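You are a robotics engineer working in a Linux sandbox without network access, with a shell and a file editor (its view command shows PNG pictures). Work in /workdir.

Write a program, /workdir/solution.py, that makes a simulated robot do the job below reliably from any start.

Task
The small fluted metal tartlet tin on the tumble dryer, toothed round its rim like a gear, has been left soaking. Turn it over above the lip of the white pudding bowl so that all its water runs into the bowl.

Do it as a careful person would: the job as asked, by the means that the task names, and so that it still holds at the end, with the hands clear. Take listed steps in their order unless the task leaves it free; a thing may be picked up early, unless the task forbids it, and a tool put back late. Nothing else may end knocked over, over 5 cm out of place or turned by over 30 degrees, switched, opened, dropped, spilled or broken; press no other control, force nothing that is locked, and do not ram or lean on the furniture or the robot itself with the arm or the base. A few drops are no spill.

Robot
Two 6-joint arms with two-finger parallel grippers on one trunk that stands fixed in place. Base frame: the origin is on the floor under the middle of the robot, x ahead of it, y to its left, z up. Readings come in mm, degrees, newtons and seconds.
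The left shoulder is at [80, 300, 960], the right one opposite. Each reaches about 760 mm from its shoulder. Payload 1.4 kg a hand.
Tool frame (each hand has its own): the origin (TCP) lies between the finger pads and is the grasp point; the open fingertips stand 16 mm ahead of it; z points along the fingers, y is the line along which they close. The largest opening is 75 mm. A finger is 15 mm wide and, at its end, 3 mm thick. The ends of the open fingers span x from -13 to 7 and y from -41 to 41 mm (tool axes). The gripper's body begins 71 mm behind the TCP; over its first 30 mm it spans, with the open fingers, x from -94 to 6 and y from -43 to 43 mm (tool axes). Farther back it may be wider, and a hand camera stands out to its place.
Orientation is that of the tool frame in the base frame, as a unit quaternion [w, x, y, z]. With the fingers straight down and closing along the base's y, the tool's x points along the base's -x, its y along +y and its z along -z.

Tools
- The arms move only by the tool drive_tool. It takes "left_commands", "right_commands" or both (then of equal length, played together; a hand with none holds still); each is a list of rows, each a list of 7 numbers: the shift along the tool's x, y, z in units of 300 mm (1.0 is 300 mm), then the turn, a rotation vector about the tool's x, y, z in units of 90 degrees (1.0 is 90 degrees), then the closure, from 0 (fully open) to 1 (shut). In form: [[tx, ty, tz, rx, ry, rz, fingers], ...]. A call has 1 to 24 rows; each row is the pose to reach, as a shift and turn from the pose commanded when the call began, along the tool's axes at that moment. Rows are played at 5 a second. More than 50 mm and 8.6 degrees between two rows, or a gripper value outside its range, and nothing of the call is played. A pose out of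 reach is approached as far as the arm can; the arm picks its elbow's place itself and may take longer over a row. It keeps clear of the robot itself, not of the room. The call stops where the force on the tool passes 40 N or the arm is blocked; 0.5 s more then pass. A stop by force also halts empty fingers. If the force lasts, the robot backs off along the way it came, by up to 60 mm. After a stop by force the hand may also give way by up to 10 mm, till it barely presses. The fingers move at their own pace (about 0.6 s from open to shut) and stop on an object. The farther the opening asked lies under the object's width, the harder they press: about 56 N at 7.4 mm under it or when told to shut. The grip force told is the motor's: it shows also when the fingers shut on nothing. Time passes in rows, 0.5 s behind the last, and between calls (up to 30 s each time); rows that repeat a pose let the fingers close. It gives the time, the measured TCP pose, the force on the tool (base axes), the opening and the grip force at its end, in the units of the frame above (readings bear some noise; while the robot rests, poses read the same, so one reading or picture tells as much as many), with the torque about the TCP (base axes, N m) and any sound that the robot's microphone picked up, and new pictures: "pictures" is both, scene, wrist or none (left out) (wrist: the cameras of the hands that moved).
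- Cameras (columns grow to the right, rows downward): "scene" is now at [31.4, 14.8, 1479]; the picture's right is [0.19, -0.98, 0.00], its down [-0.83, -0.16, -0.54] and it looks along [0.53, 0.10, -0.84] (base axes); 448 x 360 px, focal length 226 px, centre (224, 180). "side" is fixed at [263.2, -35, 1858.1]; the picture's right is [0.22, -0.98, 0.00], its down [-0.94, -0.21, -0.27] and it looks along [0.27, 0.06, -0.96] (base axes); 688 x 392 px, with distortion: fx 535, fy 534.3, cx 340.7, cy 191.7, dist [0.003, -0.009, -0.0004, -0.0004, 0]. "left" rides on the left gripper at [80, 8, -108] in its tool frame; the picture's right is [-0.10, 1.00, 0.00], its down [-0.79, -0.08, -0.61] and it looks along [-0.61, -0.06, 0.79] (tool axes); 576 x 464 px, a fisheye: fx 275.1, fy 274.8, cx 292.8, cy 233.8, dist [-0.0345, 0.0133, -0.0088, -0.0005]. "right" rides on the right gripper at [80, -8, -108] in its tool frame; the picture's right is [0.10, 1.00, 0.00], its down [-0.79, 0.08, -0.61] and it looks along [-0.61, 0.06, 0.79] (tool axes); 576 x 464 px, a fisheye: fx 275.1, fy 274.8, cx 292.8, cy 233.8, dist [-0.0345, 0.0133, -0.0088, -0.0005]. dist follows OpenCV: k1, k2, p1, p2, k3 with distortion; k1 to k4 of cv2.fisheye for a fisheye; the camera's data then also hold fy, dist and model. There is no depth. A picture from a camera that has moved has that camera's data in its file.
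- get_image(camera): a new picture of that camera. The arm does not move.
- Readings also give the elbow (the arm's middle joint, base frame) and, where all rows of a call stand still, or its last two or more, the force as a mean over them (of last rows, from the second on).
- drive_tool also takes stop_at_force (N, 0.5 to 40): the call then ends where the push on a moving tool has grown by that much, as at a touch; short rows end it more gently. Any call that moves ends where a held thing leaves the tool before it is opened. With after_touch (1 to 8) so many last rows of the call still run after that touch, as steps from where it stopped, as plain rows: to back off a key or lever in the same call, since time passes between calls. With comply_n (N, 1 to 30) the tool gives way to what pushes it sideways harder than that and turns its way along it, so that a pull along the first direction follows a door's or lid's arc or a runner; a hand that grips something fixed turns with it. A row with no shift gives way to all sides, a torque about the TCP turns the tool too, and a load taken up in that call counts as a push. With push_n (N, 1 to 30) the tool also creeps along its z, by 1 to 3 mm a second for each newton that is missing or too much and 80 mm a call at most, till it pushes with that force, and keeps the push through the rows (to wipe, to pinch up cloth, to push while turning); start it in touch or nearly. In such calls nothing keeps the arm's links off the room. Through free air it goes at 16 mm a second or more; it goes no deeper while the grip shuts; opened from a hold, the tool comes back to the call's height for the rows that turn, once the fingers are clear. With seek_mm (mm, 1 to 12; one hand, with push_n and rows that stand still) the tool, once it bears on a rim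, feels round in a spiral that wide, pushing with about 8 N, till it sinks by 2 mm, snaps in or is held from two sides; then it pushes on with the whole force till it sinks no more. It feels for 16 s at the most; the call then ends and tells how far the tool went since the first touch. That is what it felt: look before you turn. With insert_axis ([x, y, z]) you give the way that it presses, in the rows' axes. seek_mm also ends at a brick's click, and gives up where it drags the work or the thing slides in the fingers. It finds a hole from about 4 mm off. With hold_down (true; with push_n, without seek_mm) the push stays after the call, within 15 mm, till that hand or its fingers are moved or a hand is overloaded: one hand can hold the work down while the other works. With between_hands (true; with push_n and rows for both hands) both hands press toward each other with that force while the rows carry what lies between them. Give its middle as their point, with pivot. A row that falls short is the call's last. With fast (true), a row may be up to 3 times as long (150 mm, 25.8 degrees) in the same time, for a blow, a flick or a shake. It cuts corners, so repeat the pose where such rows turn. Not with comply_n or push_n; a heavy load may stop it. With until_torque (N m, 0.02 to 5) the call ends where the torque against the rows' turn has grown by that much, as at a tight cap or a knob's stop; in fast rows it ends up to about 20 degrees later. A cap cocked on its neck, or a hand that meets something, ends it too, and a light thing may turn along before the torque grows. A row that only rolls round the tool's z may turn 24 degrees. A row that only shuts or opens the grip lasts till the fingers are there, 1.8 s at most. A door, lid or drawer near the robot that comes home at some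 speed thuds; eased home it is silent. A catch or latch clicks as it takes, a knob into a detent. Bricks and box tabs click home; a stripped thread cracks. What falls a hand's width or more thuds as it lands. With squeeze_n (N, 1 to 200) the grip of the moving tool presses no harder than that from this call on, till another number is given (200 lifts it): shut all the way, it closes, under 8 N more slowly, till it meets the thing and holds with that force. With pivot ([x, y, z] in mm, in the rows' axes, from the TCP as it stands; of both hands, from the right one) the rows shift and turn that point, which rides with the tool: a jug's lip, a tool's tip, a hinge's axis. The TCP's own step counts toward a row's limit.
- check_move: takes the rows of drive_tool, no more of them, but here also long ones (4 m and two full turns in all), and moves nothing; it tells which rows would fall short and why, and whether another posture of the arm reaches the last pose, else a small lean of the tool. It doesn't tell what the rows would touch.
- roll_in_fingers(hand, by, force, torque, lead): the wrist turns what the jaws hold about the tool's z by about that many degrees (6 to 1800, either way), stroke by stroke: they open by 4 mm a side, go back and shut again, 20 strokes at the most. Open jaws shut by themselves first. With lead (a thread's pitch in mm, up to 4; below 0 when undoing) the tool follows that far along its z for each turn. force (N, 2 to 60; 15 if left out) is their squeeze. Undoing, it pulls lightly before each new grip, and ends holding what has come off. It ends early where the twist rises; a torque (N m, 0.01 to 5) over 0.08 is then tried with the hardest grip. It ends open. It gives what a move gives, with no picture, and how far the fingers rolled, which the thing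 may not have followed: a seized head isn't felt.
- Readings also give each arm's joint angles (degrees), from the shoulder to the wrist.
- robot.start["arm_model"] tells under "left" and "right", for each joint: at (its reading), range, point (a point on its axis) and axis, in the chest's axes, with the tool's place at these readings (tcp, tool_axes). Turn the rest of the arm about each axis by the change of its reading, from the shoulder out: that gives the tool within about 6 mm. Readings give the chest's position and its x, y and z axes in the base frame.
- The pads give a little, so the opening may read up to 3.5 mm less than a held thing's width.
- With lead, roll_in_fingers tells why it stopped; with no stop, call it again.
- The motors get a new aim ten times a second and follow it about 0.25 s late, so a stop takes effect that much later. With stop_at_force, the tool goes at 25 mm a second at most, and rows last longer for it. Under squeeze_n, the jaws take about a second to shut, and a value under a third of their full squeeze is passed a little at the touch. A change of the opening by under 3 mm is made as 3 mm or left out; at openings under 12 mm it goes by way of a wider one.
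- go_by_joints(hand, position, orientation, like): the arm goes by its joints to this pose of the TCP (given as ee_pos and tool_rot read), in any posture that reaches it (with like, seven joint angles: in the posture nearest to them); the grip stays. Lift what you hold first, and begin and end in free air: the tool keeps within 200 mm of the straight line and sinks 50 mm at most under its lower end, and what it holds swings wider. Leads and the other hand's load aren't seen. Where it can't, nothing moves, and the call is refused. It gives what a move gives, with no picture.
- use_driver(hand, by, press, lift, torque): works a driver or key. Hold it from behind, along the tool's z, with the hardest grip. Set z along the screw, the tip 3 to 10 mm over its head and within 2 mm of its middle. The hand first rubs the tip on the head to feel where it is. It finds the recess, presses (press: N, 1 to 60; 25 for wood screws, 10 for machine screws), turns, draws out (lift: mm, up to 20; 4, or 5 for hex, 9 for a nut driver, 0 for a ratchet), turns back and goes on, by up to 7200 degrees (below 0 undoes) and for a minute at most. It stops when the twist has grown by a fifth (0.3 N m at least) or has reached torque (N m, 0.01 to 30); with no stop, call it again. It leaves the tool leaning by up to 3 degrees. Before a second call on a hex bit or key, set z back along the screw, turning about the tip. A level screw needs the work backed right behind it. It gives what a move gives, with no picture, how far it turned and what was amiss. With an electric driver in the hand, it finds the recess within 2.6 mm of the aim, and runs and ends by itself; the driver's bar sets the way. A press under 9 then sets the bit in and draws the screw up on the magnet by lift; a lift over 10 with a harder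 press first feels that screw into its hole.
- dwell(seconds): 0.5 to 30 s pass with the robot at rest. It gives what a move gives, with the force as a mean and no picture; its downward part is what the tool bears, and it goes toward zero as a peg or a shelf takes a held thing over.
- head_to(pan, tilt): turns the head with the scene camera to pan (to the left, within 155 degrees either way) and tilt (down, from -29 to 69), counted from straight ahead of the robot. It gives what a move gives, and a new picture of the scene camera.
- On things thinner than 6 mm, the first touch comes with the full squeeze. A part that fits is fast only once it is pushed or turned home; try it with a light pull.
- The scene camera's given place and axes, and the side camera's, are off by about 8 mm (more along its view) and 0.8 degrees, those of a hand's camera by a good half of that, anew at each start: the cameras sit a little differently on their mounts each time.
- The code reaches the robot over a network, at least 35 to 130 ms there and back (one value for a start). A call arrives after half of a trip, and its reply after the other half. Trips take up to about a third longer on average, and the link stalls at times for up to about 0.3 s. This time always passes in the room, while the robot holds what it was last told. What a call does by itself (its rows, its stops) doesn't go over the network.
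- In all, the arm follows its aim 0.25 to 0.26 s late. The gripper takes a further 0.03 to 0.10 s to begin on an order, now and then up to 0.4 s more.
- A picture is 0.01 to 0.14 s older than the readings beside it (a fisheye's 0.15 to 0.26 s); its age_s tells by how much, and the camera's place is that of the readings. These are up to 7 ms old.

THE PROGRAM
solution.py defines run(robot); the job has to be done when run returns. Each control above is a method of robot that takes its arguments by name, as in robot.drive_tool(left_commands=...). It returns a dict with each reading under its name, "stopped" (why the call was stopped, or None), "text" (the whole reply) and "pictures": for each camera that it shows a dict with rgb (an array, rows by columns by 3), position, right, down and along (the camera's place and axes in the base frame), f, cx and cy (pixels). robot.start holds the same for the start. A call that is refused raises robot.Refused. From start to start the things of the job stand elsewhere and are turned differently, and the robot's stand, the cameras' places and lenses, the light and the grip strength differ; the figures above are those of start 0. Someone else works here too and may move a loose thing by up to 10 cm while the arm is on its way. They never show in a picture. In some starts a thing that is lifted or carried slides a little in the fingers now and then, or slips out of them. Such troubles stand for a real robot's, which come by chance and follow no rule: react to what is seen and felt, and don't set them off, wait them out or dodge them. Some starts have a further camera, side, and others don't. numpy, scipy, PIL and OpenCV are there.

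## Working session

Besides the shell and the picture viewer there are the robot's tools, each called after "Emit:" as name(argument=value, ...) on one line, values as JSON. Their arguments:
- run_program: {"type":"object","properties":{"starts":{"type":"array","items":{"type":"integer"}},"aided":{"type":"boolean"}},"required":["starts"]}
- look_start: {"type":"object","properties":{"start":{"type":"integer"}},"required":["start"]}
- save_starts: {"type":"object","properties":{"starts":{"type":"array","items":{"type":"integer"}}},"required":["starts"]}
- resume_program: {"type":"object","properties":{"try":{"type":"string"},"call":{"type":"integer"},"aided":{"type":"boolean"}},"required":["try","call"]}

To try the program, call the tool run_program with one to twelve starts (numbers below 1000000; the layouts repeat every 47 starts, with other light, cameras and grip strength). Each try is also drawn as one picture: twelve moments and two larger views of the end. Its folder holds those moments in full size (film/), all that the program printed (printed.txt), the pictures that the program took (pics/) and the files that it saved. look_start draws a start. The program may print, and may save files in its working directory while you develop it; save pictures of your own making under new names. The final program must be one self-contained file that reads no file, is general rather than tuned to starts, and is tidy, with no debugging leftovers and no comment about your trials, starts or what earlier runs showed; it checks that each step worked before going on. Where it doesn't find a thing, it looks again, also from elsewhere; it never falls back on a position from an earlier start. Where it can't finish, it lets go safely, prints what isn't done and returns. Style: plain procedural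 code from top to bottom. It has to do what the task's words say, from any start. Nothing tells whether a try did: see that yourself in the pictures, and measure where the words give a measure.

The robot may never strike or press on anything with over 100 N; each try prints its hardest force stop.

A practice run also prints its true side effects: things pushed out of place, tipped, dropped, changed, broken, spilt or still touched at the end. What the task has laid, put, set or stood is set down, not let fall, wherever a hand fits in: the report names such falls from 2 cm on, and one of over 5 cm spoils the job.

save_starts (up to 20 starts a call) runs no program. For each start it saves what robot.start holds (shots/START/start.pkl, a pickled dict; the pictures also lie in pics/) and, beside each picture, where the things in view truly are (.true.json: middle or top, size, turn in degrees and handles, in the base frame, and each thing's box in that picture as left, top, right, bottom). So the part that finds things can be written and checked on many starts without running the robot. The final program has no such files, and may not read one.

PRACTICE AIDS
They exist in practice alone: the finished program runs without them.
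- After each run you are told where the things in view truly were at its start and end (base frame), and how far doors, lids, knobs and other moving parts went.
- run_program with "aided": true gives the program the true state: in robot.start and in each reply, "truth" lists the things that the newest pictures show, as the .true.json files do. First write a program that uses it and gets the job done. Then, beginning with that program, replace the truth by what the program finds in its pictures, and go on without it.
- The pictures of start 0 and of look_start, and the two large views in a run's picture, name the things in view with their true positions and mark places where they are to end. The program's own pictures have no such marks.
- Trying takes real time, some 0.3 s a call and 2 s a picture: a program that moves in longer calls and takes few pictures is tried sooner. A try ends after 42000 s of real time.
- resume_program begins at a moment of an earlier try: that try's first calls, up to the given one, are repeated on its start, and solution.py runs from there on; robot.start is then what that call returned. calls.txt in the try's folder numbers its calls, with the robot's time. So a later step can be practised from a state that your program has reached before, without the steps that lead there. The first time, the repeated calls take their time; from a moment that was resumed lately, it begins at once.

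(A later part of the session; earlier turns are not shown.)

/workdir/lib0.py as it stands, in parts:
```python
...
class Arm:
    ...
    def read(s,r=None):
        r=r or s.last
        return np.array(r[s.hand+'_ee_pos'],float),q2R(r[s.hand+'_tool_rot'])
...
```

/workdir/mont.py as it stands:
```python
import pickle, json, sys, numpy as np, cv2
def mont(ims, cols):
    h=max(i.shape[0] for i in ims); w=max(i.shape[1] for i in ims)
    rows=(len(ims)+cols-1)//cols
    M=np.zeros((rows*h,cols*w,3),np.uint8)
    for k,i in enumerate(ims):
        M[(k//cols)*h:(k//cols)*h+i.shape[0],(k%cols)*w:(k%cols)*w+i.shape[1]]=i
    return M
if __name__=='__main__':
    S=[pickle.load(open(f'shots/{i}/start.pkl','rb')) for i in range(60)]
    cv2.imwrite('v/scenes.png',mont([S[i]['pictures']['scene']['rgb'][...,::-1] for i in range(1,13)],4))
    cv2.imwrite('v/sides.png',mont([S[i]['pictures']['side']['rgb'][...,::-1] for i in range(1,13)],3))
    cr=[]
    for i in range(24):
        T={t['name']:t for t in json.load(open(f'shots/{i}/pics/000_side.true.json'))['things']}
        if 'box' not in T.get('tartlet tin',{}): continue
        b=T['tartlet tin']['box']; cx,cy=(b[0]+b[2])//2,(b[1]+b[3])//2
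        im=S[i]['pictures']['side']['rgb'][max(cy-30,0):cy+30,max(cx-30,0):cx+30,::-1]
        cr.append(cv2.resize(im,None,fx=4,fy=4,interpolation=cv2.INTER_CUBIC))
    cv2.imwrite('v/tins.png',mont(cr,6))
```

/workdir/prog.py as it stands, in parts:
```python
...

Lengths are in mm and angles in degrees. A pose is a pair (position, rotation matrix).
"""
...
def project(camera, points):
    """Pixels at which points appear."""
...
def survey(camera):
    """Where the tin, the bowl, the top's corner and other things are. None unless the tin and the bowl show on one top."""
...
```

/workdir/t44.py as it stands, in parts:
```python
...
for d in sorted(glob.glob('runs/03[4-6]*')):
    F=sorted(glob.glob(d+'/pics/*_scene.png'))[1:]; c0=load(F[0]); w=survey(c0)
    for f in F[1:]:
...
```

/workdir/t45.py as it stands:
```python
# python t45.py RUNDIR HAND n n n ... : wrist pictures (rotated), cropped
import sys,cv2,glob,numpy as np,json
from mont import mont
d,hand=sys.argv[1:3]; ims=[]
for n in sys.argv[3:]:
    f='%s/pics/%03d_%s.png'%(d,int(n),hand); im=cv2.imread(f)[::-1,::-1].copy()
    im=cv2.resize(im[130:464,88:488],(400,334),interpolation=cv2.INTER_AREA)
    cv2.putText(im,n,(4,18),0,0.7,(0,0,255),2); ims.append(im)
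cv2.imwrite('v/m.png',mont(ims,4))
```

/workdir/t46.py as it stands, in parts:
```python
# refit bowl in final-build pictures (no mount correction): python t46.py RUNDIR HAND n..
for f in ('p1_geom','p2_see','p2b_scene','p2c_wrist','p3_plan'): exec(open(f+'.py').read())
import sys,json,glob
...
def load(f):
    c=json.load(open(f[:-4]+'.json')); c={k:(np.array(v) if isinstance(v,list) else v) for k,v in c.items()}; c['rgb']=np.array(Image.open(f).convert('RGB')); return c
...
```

View /workdir/v/m.png

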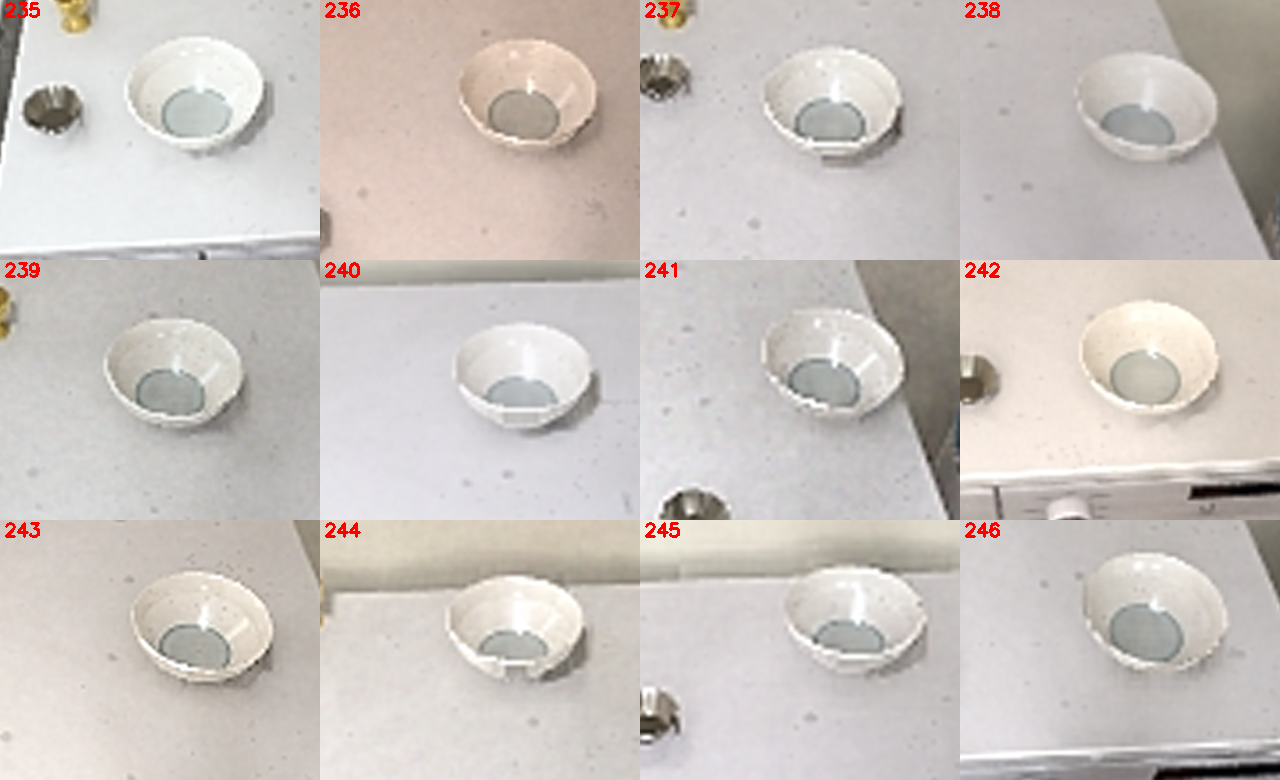

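View /workdir/runs/050_start240/film.png

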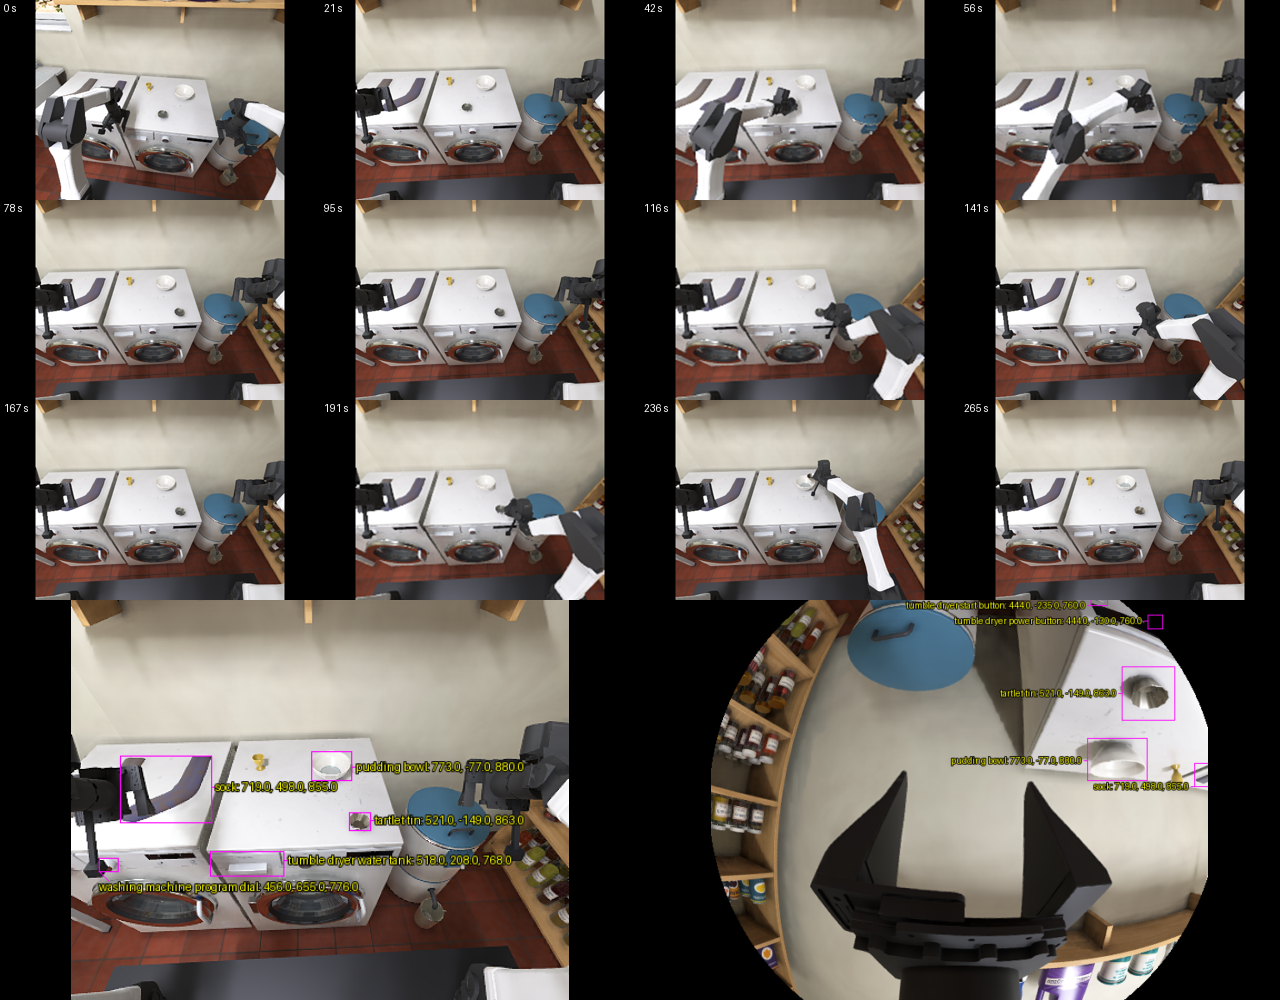

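```bash
cd /workdir && cat > lasttin.py <<'EOF'
# last hand picture of each try (tin in the fingers just before it is stood down): python lasttin.py RUN
import sys,cv2,glob,numpy as np
from mont import mont
ims=[]
for d in sorted(glob.glob('runs/'+sys.argv[1]+'*')):
    fs=sorted(glob.glob(d+'/pics/*_left.png')+glob.glob(d+'/pics/*_right.png'))
    im=cv2.imread(fs[-1])[::-1,::-1][170:370,165:415].copy(); im=cv2.resize(im,(375,300),interpolation=cv2.INTER_CUBIC)
    cv2.putText(im,d.split('start')[1],(4,18),0,0.7,(0,0,255),2); ims.append(im)
cv2.imwrite('v/m2.png',mont(ims,4))
EOF
python lasttin.py 050; ls runs/050_start240/pics | grep png | tr '\n' ' '; grep -n "get_image\|head_to" runs/050_start240/calls.txt | cut -d: -f2 | tr '\n' ';'
```

```text
000_left.png 000_right.png 000_scene.png 000_side.png 003_left.png 007_right.png 008_scene.png 010_right.png 011_scene.png 014_scene.png 016_left.png 017_scene.png 022_left.png 024_left.png 026_left.png 036_left.png 040_scene.png 041_left.png 043_left.png 046_left.png 049_left.png 067_scene.png 069_right.png 070_scene.png 075_right.png 080_scene.png 082_right.png 083_scene.png 089_right.png 092_right.png 096_right.png 110_right.png 114_right.png 117_right.png 122_right.png 125_right.png 126_scene.png 127_right.png 129_right.png 132_right.png 133_right.png 155_scene.png 157_right.png 158_scene.png 162_right.png 166_right.png 169_right.png 174_right.png 178_right.png 180_right.png 182_right.png 183_right.png 184_right.png 185_right.png 186_right.png 190_right.png 192_right.png 193_right.png 211_scene.png 212_right.png 215_right.png 218_right.png 221_right.png 238_scene.png 3 4.4 s get_image;6 8.7 s get_image;7 9.9 s head_to;9 14.3 s get_image;10 14.8 s get_image;13 20.5 s head_to;15 25.1 s get_image;16 25.6 s get_image;20 30.8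 s get_image;22 32.8 s get_image;24 35.0 s get_image;32 45.5 s get_image;35 49.2 s get_image;36 49.4 s get_image;38 51.6 s get_image;40 56.2 s get_image;43 59.0 s get_image;58 78.4 s head_to;60 82.0 s get_image;61 82.4 s get_image;65 89.5 s get_image;69 94.8 s head_to;71 97.3 s get_image;72 97.8 s get_image;77 103.6 s get_image;80 106.3 s get_image;83 109.5 s get_image;95 125.9 s get_image;98 128.4 s get_image;101 131.5 s get_image;105 137.5 s get_image;108 140.8 s get_image;109 141.2 s get_image;110 141.4 s get_image;112 142.8 s get_image;115 146.5 s get_image;116 147.0 s get_image;135 166.6 s head_to;137 169.1 s get_image;138 169.6 s get_image;142 174.4 s get_image;146 178.1 s get_image;148 180.4 s get_image;153 187.4 s get_image;156 190.7 s get_image;158 193.9 s get_image;160 197.5 s get_image;161 197.9 s get_image;162 199.2 s get_image;163 199.9 s get_image;164 200.4 s get_image;167 203.8 s get_image;169 205.4 s get_image;170 206.1 s get_image;186 236.2 s get_image;187 236.3 s get_image;190 238.9 s get_image;193 244.8 s get_image;196 248.4 s get_image;211 265.1 s head_to;
```

View /workdir/v/m2.png

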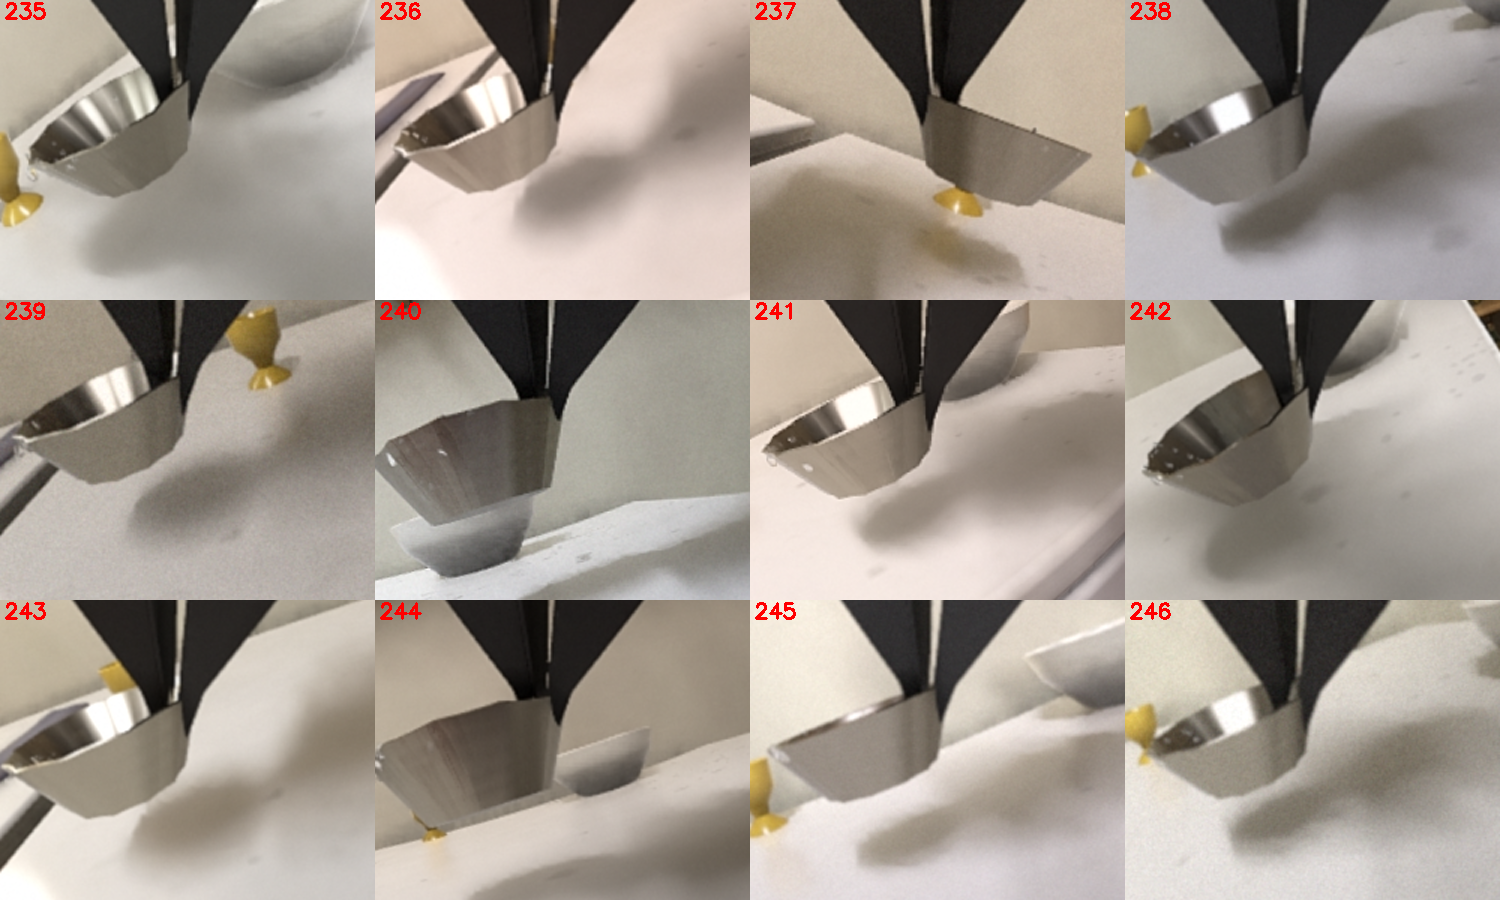

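```bash
cd /workdir && cat > tinends.py <<'EOF'
# the tin in the first and the last head picture: python tinends.py RUN
for f in ('p1_geom','p2_see','p2b_scene'): exec(open(f+'.py').read())
import glob,sys,json
from mont import mont
from PIL import Image
def note(*a): pass
rows=[[],[]]
for d in sorted(glob.glob('runs/'+sys.argv[1]+'*')):
    fs=[f for f in sorted(glob.glob(d+'/pics/*_scene.png')) if not f.endswith('000_scene.png')]
    for k,f in enumerate((fs[0],fs[-1])):
        cam=json.load(open(f[:-4]+'.json')); cam={a:(np.array(v) if isinstance(v,list) else v) for a,v in cam.items()}
        cam['rgb']=np.array(Image.open(f).convert('RGB')); w=survey(cam)
        p=project(cam,w['tin'][None])[0]; s=130/(90*cam['f']/np.linalg.norm(w['tin']-cam['position']))
        im=cv2.warpAffine(cam['rgb'],np.array([[s,0,65-s*p[0]],[0,s,60-s*p[1]]]),(130,130),flags=cv2.INTER_CUBIC)
        cv2.putText(im,d.split('start')[1],(2,12),0,0.45,(255,0,0),1); rows[k].append(im[...,::-1])
cv2.imwrite('v/m2.png',np.vstack([np.hstack(r) for r in rows]))
EOF
python tinends.py 050; python t45.py runs/050_start240 right 69 75 110 114 117 122 125 174
```

```text
(no output)
```

View /workdir/v/m2.png

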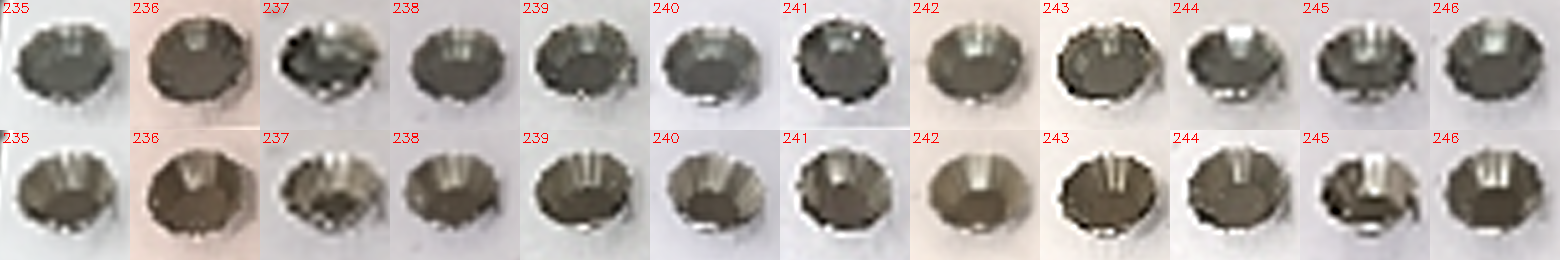

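View /workdir/v/m.png

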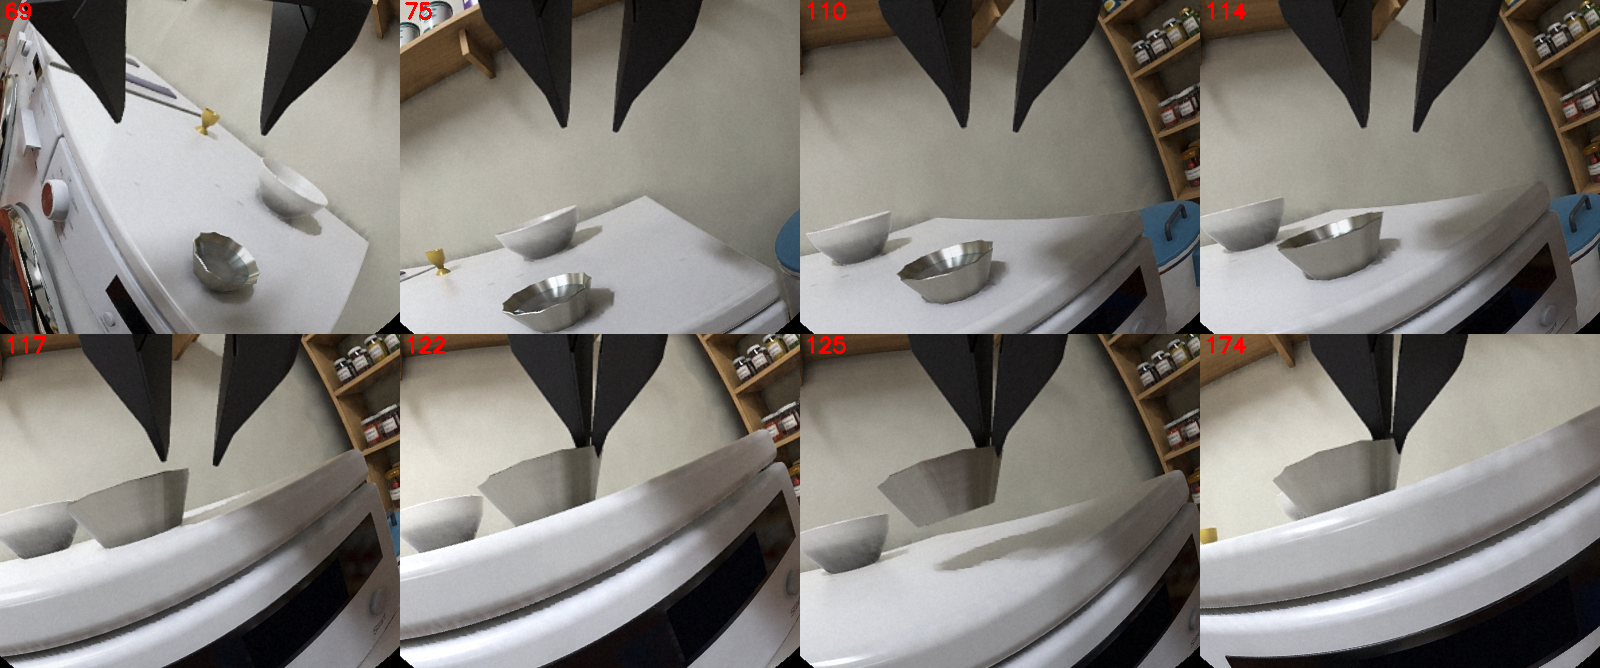

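```bash
cd /workdir; sed -n 55,326p solution.py; grep -n -i "note(\|open(\|pickle\|truth\|trial\|debug\|start [0-9]\|run [0-9]" solution.py; python -m pyflakes solution.py 2>&1 | head
```

```text
# ---------------------------------------------------------------- pictures

def project(camera, points):
    """Pixels at which points appear."""
    axes = np.array([camera["right"], camera["down"], camera["along"]], float)
    seen = (np.asarray(points, float) - camera["position"]) @ axes.T
    if camera.get("model") == "fisheye":
        radius = np.hypot(seen[..., 0], seen[..., 1]) + 1e-9
        angle = np.arctan2(radius, seen[..., 2])
        scale = angle * np.polyval([*camera["dist"][::-1], 1], angle ** 2) / radius
    else:
        scale = 1 / np.maximum(seen[..., 2], 1e-3)
    return np.stack([camera["cx"] + camera["f"] * seen[..., 0] * scale,
                     camera["cy"] + camera.get("fy", camera["f"]) * seen[..., 1] * scale], -1)


def sample(image, pixels):
    """Image values at a two-dimensional array of pixels."""
    pixels = pixels.astype(np.float32)
    return np.concatenate([cv2.remap(image, part[..., 0], part[..., 1], cv2.INTER_LINEAR, borderMode=cv2.BORDER_REPLICATE)
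                           for part in np.array_split(pixels, len(pixels) // 30000 + 1)])


def log_colours(camera, blur):
    return cv2.GaussianBlur(np.log(camera["rgb"].astype(np.float32) + 25), (0, 0), blur)


def outline_scores(camera, outlines, blur, floor, hidden=None, pale=1.0):
    """How well each closed outline (an array of outlines by points by 3) follows edges in the picture, 0 to 1.

    Edges that are paler inside the outline than outside count `pale` times.
    """
    light = log_colours(camera, blur).mean(2)
    slope = np.dstack([cv2.Sobel(light, cv2.CV_32F, 1, 0), cv2.Sobel(light, cv2.CV_32F, 0, 1)]) / 8
    pixels = project(camera, outlines)
    tangent = np.roll(pixels, -1, 1) - np.roll(pixels, 1, 1)
    length = np.linalg.norm(tangent, axis=2) + 1e-9
    found = sample(slope, pixels)
    across = (found[..., 0] * tangent[..., 1] - found[..., 1] * tangent[..., 0]) / length
    match = np.where(across > 0, 1, pale) * across ** 2 / ((found ** 2).sum(2) + floor ** 2)
    inside = ((pixels > 2) & (pixels < np.array(light.shape[::-1]) - 3)).all(2)
    if hidden is not None:
        inside &= sample(hidden, pixels) < 0.5
    return (match * length * inside).sum(1) / np.maximum((length * inside).sum(1), 0.75 * length.sum(1))


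# ---------------------------------------------------------------- survey with the head camera

CELL = 4.0
MAP_X = np.arange(260.0, 1060.0, CELL)
MAP_Y = np.arange(-520.0, 420.0, CELL)


def plan_view(camera, level):
    """Lightness and colourfulness of the picture, laid out on a level plane."""
    cells = grid(MAP_X, MAP_Y, [level]).reshape(len(MAP_X), len(MAP_Y), 3)
    colours = sample(log_colours(camera, 0.5), project(camera, cells))
    light = colours.mean(2)
    tint = colours - light[..., None]
    usual = np.median(tint[light >= np.percentile(light, 70)], 0)
    return light, np.linalg.norm(tint - usual, axis=2)


def band_mean(image, inner, outer):
    """Mean of a map over a ring round each cell."""
    steps = np.arange(-round(outer / CELL), round(outer / CELL) + 1) * CELL
    radius = np.hypot(*np.meshgrid(steps, steps))
    kernel = ((radius >= inner) & (radius <= outer)).astype(np.float32)
    return cv2.filter2D(image.astype(np.float32), -1, kernel / kernel.sum(), borderType=cv2.BORDER_REPLICATE)


def bowl_spots(camera):
    """Places where a ring of the lip's size shows that is white inside, and how clearly: the clearest first."""
    light, colour = plan_view(camera, LIP_LEVEL)
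    white = band_mean((light > np.percentile(light, 75) - 0.25) & (colour < 0.15), 0, BOWL_RADIUS - 10) > 0.7
    places = grid(MAP_X, MAP_Y, [LIP_LEVEL])[white.ravel()]
    scores = outline_scores(camera, places[:, None] + ring(BOWL_RADIUS), 0.6, 0.008) if len(places) else np.zeros(1)
    while scores.max() > 0.45:
        yield places[scores.argmax()], scores.max()
        scores[np.linalg.norm(places - places[scores.argmax()], axis=1) < BOWL_RADIUS] = 0


def lip_near(camera, bowl, span):
    """The place within `span` of an earlier one at which the bowl's lip shows best, and how clearly."""
    steps = np.arange(-span, span + 1, CELL)
    places = np.r_[bowl[:2], LIP_LEVEL] + grid(steps, steps, [0])
    scores = outline_scores(camera, places[:, None] + ring(BOWL_RADIUS), 0.6, 0.008)
    return places[scores.argmax()], scores.max()


def bowl_shade(camera, bowl):
    """How much darker the darkest part of the bowl's inside is than the rest. A pool of water raises it."""
    inside = np.concatenate([ring(radius) for radius in range(6, 62, 5)]) + bowl
    red = sample(log_colours(camera, 0.5), project(camera, inside)[None])[0, :, 0]
    return np.percentile(red, 60) - np.percentile(red, 10)


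def first_drop(light, start, way, drop):
    """First row from `start` on, going one way, beyond which most of a map gets darker by `drop`."""
    for row in range(start, len(light) - 3 if way > 0 else 2, way):
        if np.median(light[row] - light[row + 3 * way]) > drop:
            return row + 2 * way
    return len(light) - 1 if way > 0 else 0


def spot_clutter(camera, area):
    """Places within an area of the map that are covered by coloured things."""
    coloured = ((plan_view(camera, TOP)[1] > 0.3) & area).astype(np.uint8)
    return grid(MAP_X, MAP_Y, [TOP])[cv2.morphologyEx(coloured, cv2.MORPH_OPEN, np.ones((3, 3), np.uint8)).ravel() > 0]


def survey(camera):
    """Where the tin, the bowl, the top's corner and other things are. None unless the tin and the bowl show on one top."""
    light, _ = plan_view(camera, TOP)
    rim_light, rim_colour = plan_view(camera, RIM_LEVEL - 4)
    for bowl, clearness in bowl_spots(camera):
        row, column = np.searchsorted(MAP_X, bowl[0]), np.searchsorted(MAP_Y, bowl[1])
        front = first_drop(light[:, max(column - 25, 0):column + 75], row, -1, 0.13)
        left = first_drop(light[front:front + 130].T, column, 1, 0.25)
        right = first_drop(light[front:front + 130].T, column, -1, 0.13)
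        if min(row - front, front + 150 - row, left - column, column - right) < 40 / CELL:
            continue
        area = np.zeros(light.shape, bool)
        area[front + 2:front + 150, right + 2:left - 1] = True
        dark = (rim_light < np.median(light[area]) - 0.4) & (rim_colour < 0.25) & area
        likeness = band_mean(dark, 0, TIN_RADIUS - 4) - 1.5 * band_mean(dark, TIN_RADIUS + 3, TIN_RADIUS + 18)
        tin = grid(MAP_X, MAP_Y, [RIM_LEVEL])[likeness.argmax()]
        if likeness.max() > 0.55 and np.linalg.norm(tin - bowl) > BOWL_RADIUS + 15:
            area[front:front + 150, left - 1:left + 12] = True
            return {"tin": tin, "bowl": bowl, "clearness": clearness, "shade": bowl_shade(camera, bowl), "area": area,
                    "clutter": spot_clutter(camera, area), "corner": np.array([MAP_X[front], MAP_Y[left], TOP])}
    return None


# ---------------------------------------------------------------- measuring with a hand camera

TIN_SHAPE = np.concatenate([ring(TIN_RADIUS), ring(TIN_FOOT, -TIN_HEIGHT)])
BOWL_SHAPE = np.concatenate([ring(*size) for size in ((BOWL_RADIUS, 0), (72, -3), (66, -24), (53.5, -41), (37.5, -57))])
# How things look: their shape, the faintest edge that counts, the worth of an outline that is paler than what lies behind.
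TIN_LOOK = (TIN_SHAPE, 0.06, 0.4)
BOWL_LOOK = (BOWL_SHAPE, 0.025, 1.0)
FINGER_EDGE = np.array([[-28, 37.5, -17], [-20, 37.5, -3.8], [-13, 37.5, 5], [-5.5, 37.5, 13], [5.5, 37.5, 13.6],
                        [6.5, 40, 11.4], [6.5, 42.5, -4], [6.5, 44.4, -14], [6.5, 52, -32], [6.5, 58, -47]])


def moved_camera(camera, position, axes):
    """The camera's data in the frame in which its present frame has this pose."""
    moved = dict(camera, position=position + axes @ camera["position"])
    moved.update({name: axes @ camera[name] for name in ("right", "down", "along")})
    return moved


def trace(camera, corners, pale, pull=1.0):
    """Points along a line of corners, evenly spaced in the picture, their outward normals, and `pale` and `pull` for each."""
    pixels = project(camera, corners)
    run = np.r_[0, np.cumsum(np.linalg.norm(np.diff(pixels, axis=0), axis=1))]
    steps = np.linspace(0, run[-1], 2 * int(np.clip(run[-1] / 3, 8, 400)) + 1)[1::2]
    points = np.stack([np.interp(steps, run, corners[:, k]) for k in range(3)], 1)
    tangents = np.gradient(project(camera, points), axis=0)
    normals = tangents[:, ::-1] * [1, -1] / (np.linalg.norm(tangents, axis=1, keepdims=True) + 1e-9)
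    normals *= np.sign(np.sum((project(camera, points) - pixels.mean(0)) * normals))
    return points, normals, np.full(len(points), pale), np.full(len(points), pull)


def vessel_lines(camera, look, centre, axes):
    """The silhouette of the tin or the bowl at a pose, and the near side of its rim, which steers a fit only from above."""
    shape, _, pale = look
    points = shape @ axes.T + centre
    hull = cv2.convexHull(project(camera, points).astype(np.float32), returnPoints=False).ravel()
    x, y, z = axes.T @ (camera["position"] - centre)
    near = shape[:17] @ (axes @ turn([0, 0, np.degrees(np.arctan2(y, x)) - 60])).T + centre
    return [trace(camera, points[np.r_[hull, hull[0]]], pale), trace(camera, near, 1.0, float(z > 0.1 * np.hypot(x, y)))]


def fit_outline(camera, lines_at, centre, axes, freedom, reaches, floor, hidden=None):
    """Shift and turn a body till its lines lie on edges. Gives its pose and how well each point of them does, 0 to 1."""
    light = log_colours(camera, 0.7).mean(2)
    change = np.zeros(6)
    for reach in (*reaches, 3):
        place, pose = centre + change[:3], turn(change[3:]) @ axes
        points, normals, pale, pull = (np.concatenate(part) for part in zip(*lines_at(place, pose)))
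        pixels = project(camera, points)
        shown = ((pixels > 2) & (pixels < np.array(light.shape[::-1]) - 3)).all(1)
        if hidden is not None:
            shown &= sample(hidden, pixels[None])[0] < 0.5
        if shown.mean() < 0.35:
            return centre, axes, np.zeros(len(points))
        body, pixels, normals, pale = (points[shown] - place) @ pose, pixels[shown], normals[shown], pale[shown]
        steps = np.arange(-reach - 1, reach + 1.01, 0.25)
        profiles = sample(light, pixels[:, None] + steps[:, None] * normals[:, None])
        rises, steps = profiles[:, 8:] - profiles[:, :-8], steps[4:-4]
        strengths = np.maximum(rises, -0.8 * pale[:, None] * rises)
        best = (strengths * (1 - 0.3 * (steps / reach) ** 2)).argmax(1)
        strength, rise = strengths[np.arange(len(best)), best], rises[np.arange(len(best)), best]
        weights = np.sqrt(np.clip(strength / (3 * floor), 0, 1)) * (strength > floor)
        edges = pixels + steps[best][:, None] * normals

        def costs(trial):
            placed = body @ (turn(trial[3:]) @ axes).T + centre + trial[:3]
            miss = ((project(camera, placed) - edges) * normals).sum(1) / max(0.8, reach / 5)
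            return np.r_[pull[shown] * weights * np.sign(miss) * np.sqrt(np.log1p(miss ** 2)), trial / freedom]

        matches = (abs(steps[best]) < 1.8) * (weights > 0) * np.where(rise > 0, 1, pale)
        stride = np.array([2, 2, 2, 0.3, 0.3, 0.3]) * reach
        change = least_squares(costs, change, bounds=(change - stride, change + stride),
                               x_scale=np.minimum(freedom, stride), max_nfev=12).x
    return place, pose, matches


def fit_mount(camera):
    """Pose at which the open fingers appear to a hand camera (given in the tool frame), or None."""
    def lines_at(centre, axes):
        return [trace(camera, (FINGER_EDGE * [1, side, 1]) @ axes.T + centre, 0.0) for side in (1, -1)]

    freedom = np.array([8, 8, 8, 0.35, 0.35, 0.35])
    centre, axes, matches = fit_outline(camera, lines_at, np.zeros(3), np.eye(3), freedom, (26, 16, 8, 4, 3), 0.15)
    return (centre, axes) if matches.mean() > 0.85 else None


def cover(camera, shapes):
    """Mask of the picture's parts that these convex bodies hide."""
    mask = np.zeros(camera["rgb"].shape[:2], np.uint8)
    for shape in shapes:
        cv2.fillConvexPoly(mask, cv2.convexHull(project(camera, shape).round().astype(np.int32)), 1)
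    return cv2.dilate(mask, np.ones((9, 9), np.uint8)).astype(np.float32)


def finger_shapes(gap):
    finger = np.r_[[[-60, 37.5, -60], [6.5, 37.5, -60], [6.5, 61, -60]], FINGER_EDGE] - [0, (75 - gap) / 2, 0]
    return [finger * [1, side, 1] for side in (1, -1)]


def unrest(camera, look, centre, axes, hidden):
    """Number of points just outside the silhouette where the picture isn't plain, as is the case round the water's edge."""
    points, normals, _, _ = vessel_lines(camera, look, centre, axes)[0]
    pixels = (project(camera, points) + 6 * normals)[None]
    light = sample(log_colours(camera, 0.7).mean(2), pixels)[0]
    return np.sum((abs(np.roll(light, 1) - np.roll(light, -1)) > 0.1) & (sample(hidden, pixels)[0] < 0.5))


def locate(camera, look, centre, axes, span, hidden):
    """Find the tin or the bowl within `span` of a guess. Gives its pose and the share of its lines that matches."""
    shape, floor, pale = look
    sight = centre - camera["position"]
    along = sight / np.linalg.norm(sight)
    across = np.cross(along, UP) / np.linalg.norm(along[:2])
    step = max(np.linalg.norm(sight), 1.4 * span) / 110
    fine = np.arange(-span, span + 0.1, step)
    shifts = grid(np.arange(-span, span + 0.1, 93 * step ** 2 / shape[0, 0]), fine, fine)
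    shifts = shifts @ np.array([along, across, np.cross(along, across)])
    shifts = shifts[(abs(shifts[:, 2]) < 38) & (np.linalg.norm(shifts, axis=1) <= span)]
    sights = sight + shifts
    swings = np.arctan2(sights[:, 1], sights[:, 0]) - np.arctan2(sight[1], sight[0])
    turns = axes @ Rotation.from_rotvec(swings[:, None] * UP).as_matrix() @ axes.T
    silhouette = vessel_lines(camera, look, centre, axes)[0][0] - centre
    silhouette = silhouette[np.linspace(0, len(silhouette), 40, endpoint=False).astype(int)]
    scores = np.zeros(len(shifts))
    for points, worth, weight in ((silhouette, pale, 1), (shape[:48:2] @ axes.T, 1, 0.5)):
        for part in np.array_split(np.arange(len(shifts)), len(shifts) // 8000 + 1):
            outlines = (centre + shifts[part])[:, None] + points @ turns[part].transpose(0, 2, 1)
            scores[part] += weight * outline_scores(camera, outlines, 1.8, floor / 6, hidden, worth)
    starts = [(np.zeros(3), (3, 3)), (np.zeros(3), (7, 5, 4, 3))]
    for _ in range(5):
        starts.append((shifts[scores.argmax()], (6, 5, 4, 3)))
        scores[np.linalg.norm(shifts - starts[-1][0], axis=1) < 10] = 0
    fits = [fit_outline(camera, lambda place, pose: vessel_lines(camera, look, place, pose), centre + shift, axes,
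                        np.array([20, 20, 20, 5, 5, 0.05]), reaches, floor, hidden) for shift, reaches in starts]
    merits = [((2 * matches - 1).sum() - 0.8 * unrest(camera, look, place, pose, hidden), np.linalg.norm(place - centre) / span)
              for place, pose, matches in fits]
    place, pose, matches = fits[np.argmax([merit - 0.3 * abs(merit) * far for merit, far in merits])]
    return place, pose, matches.mean()
253:        def costs(trial):
254:            placed = body @ (turn(trial[3:]) @ axes).T + centre + trial[:3]
256:            return np.r_[pull[shown] * weights * np.sign(miss) * np.sqrt(np.log1p(miss ** 2)), trial / freedom]
python3.13: No module named pyflakes
```

```bash
cd /workdir && cmp solution.py old5/solution_final_050.py
```

```text
(no output)
```

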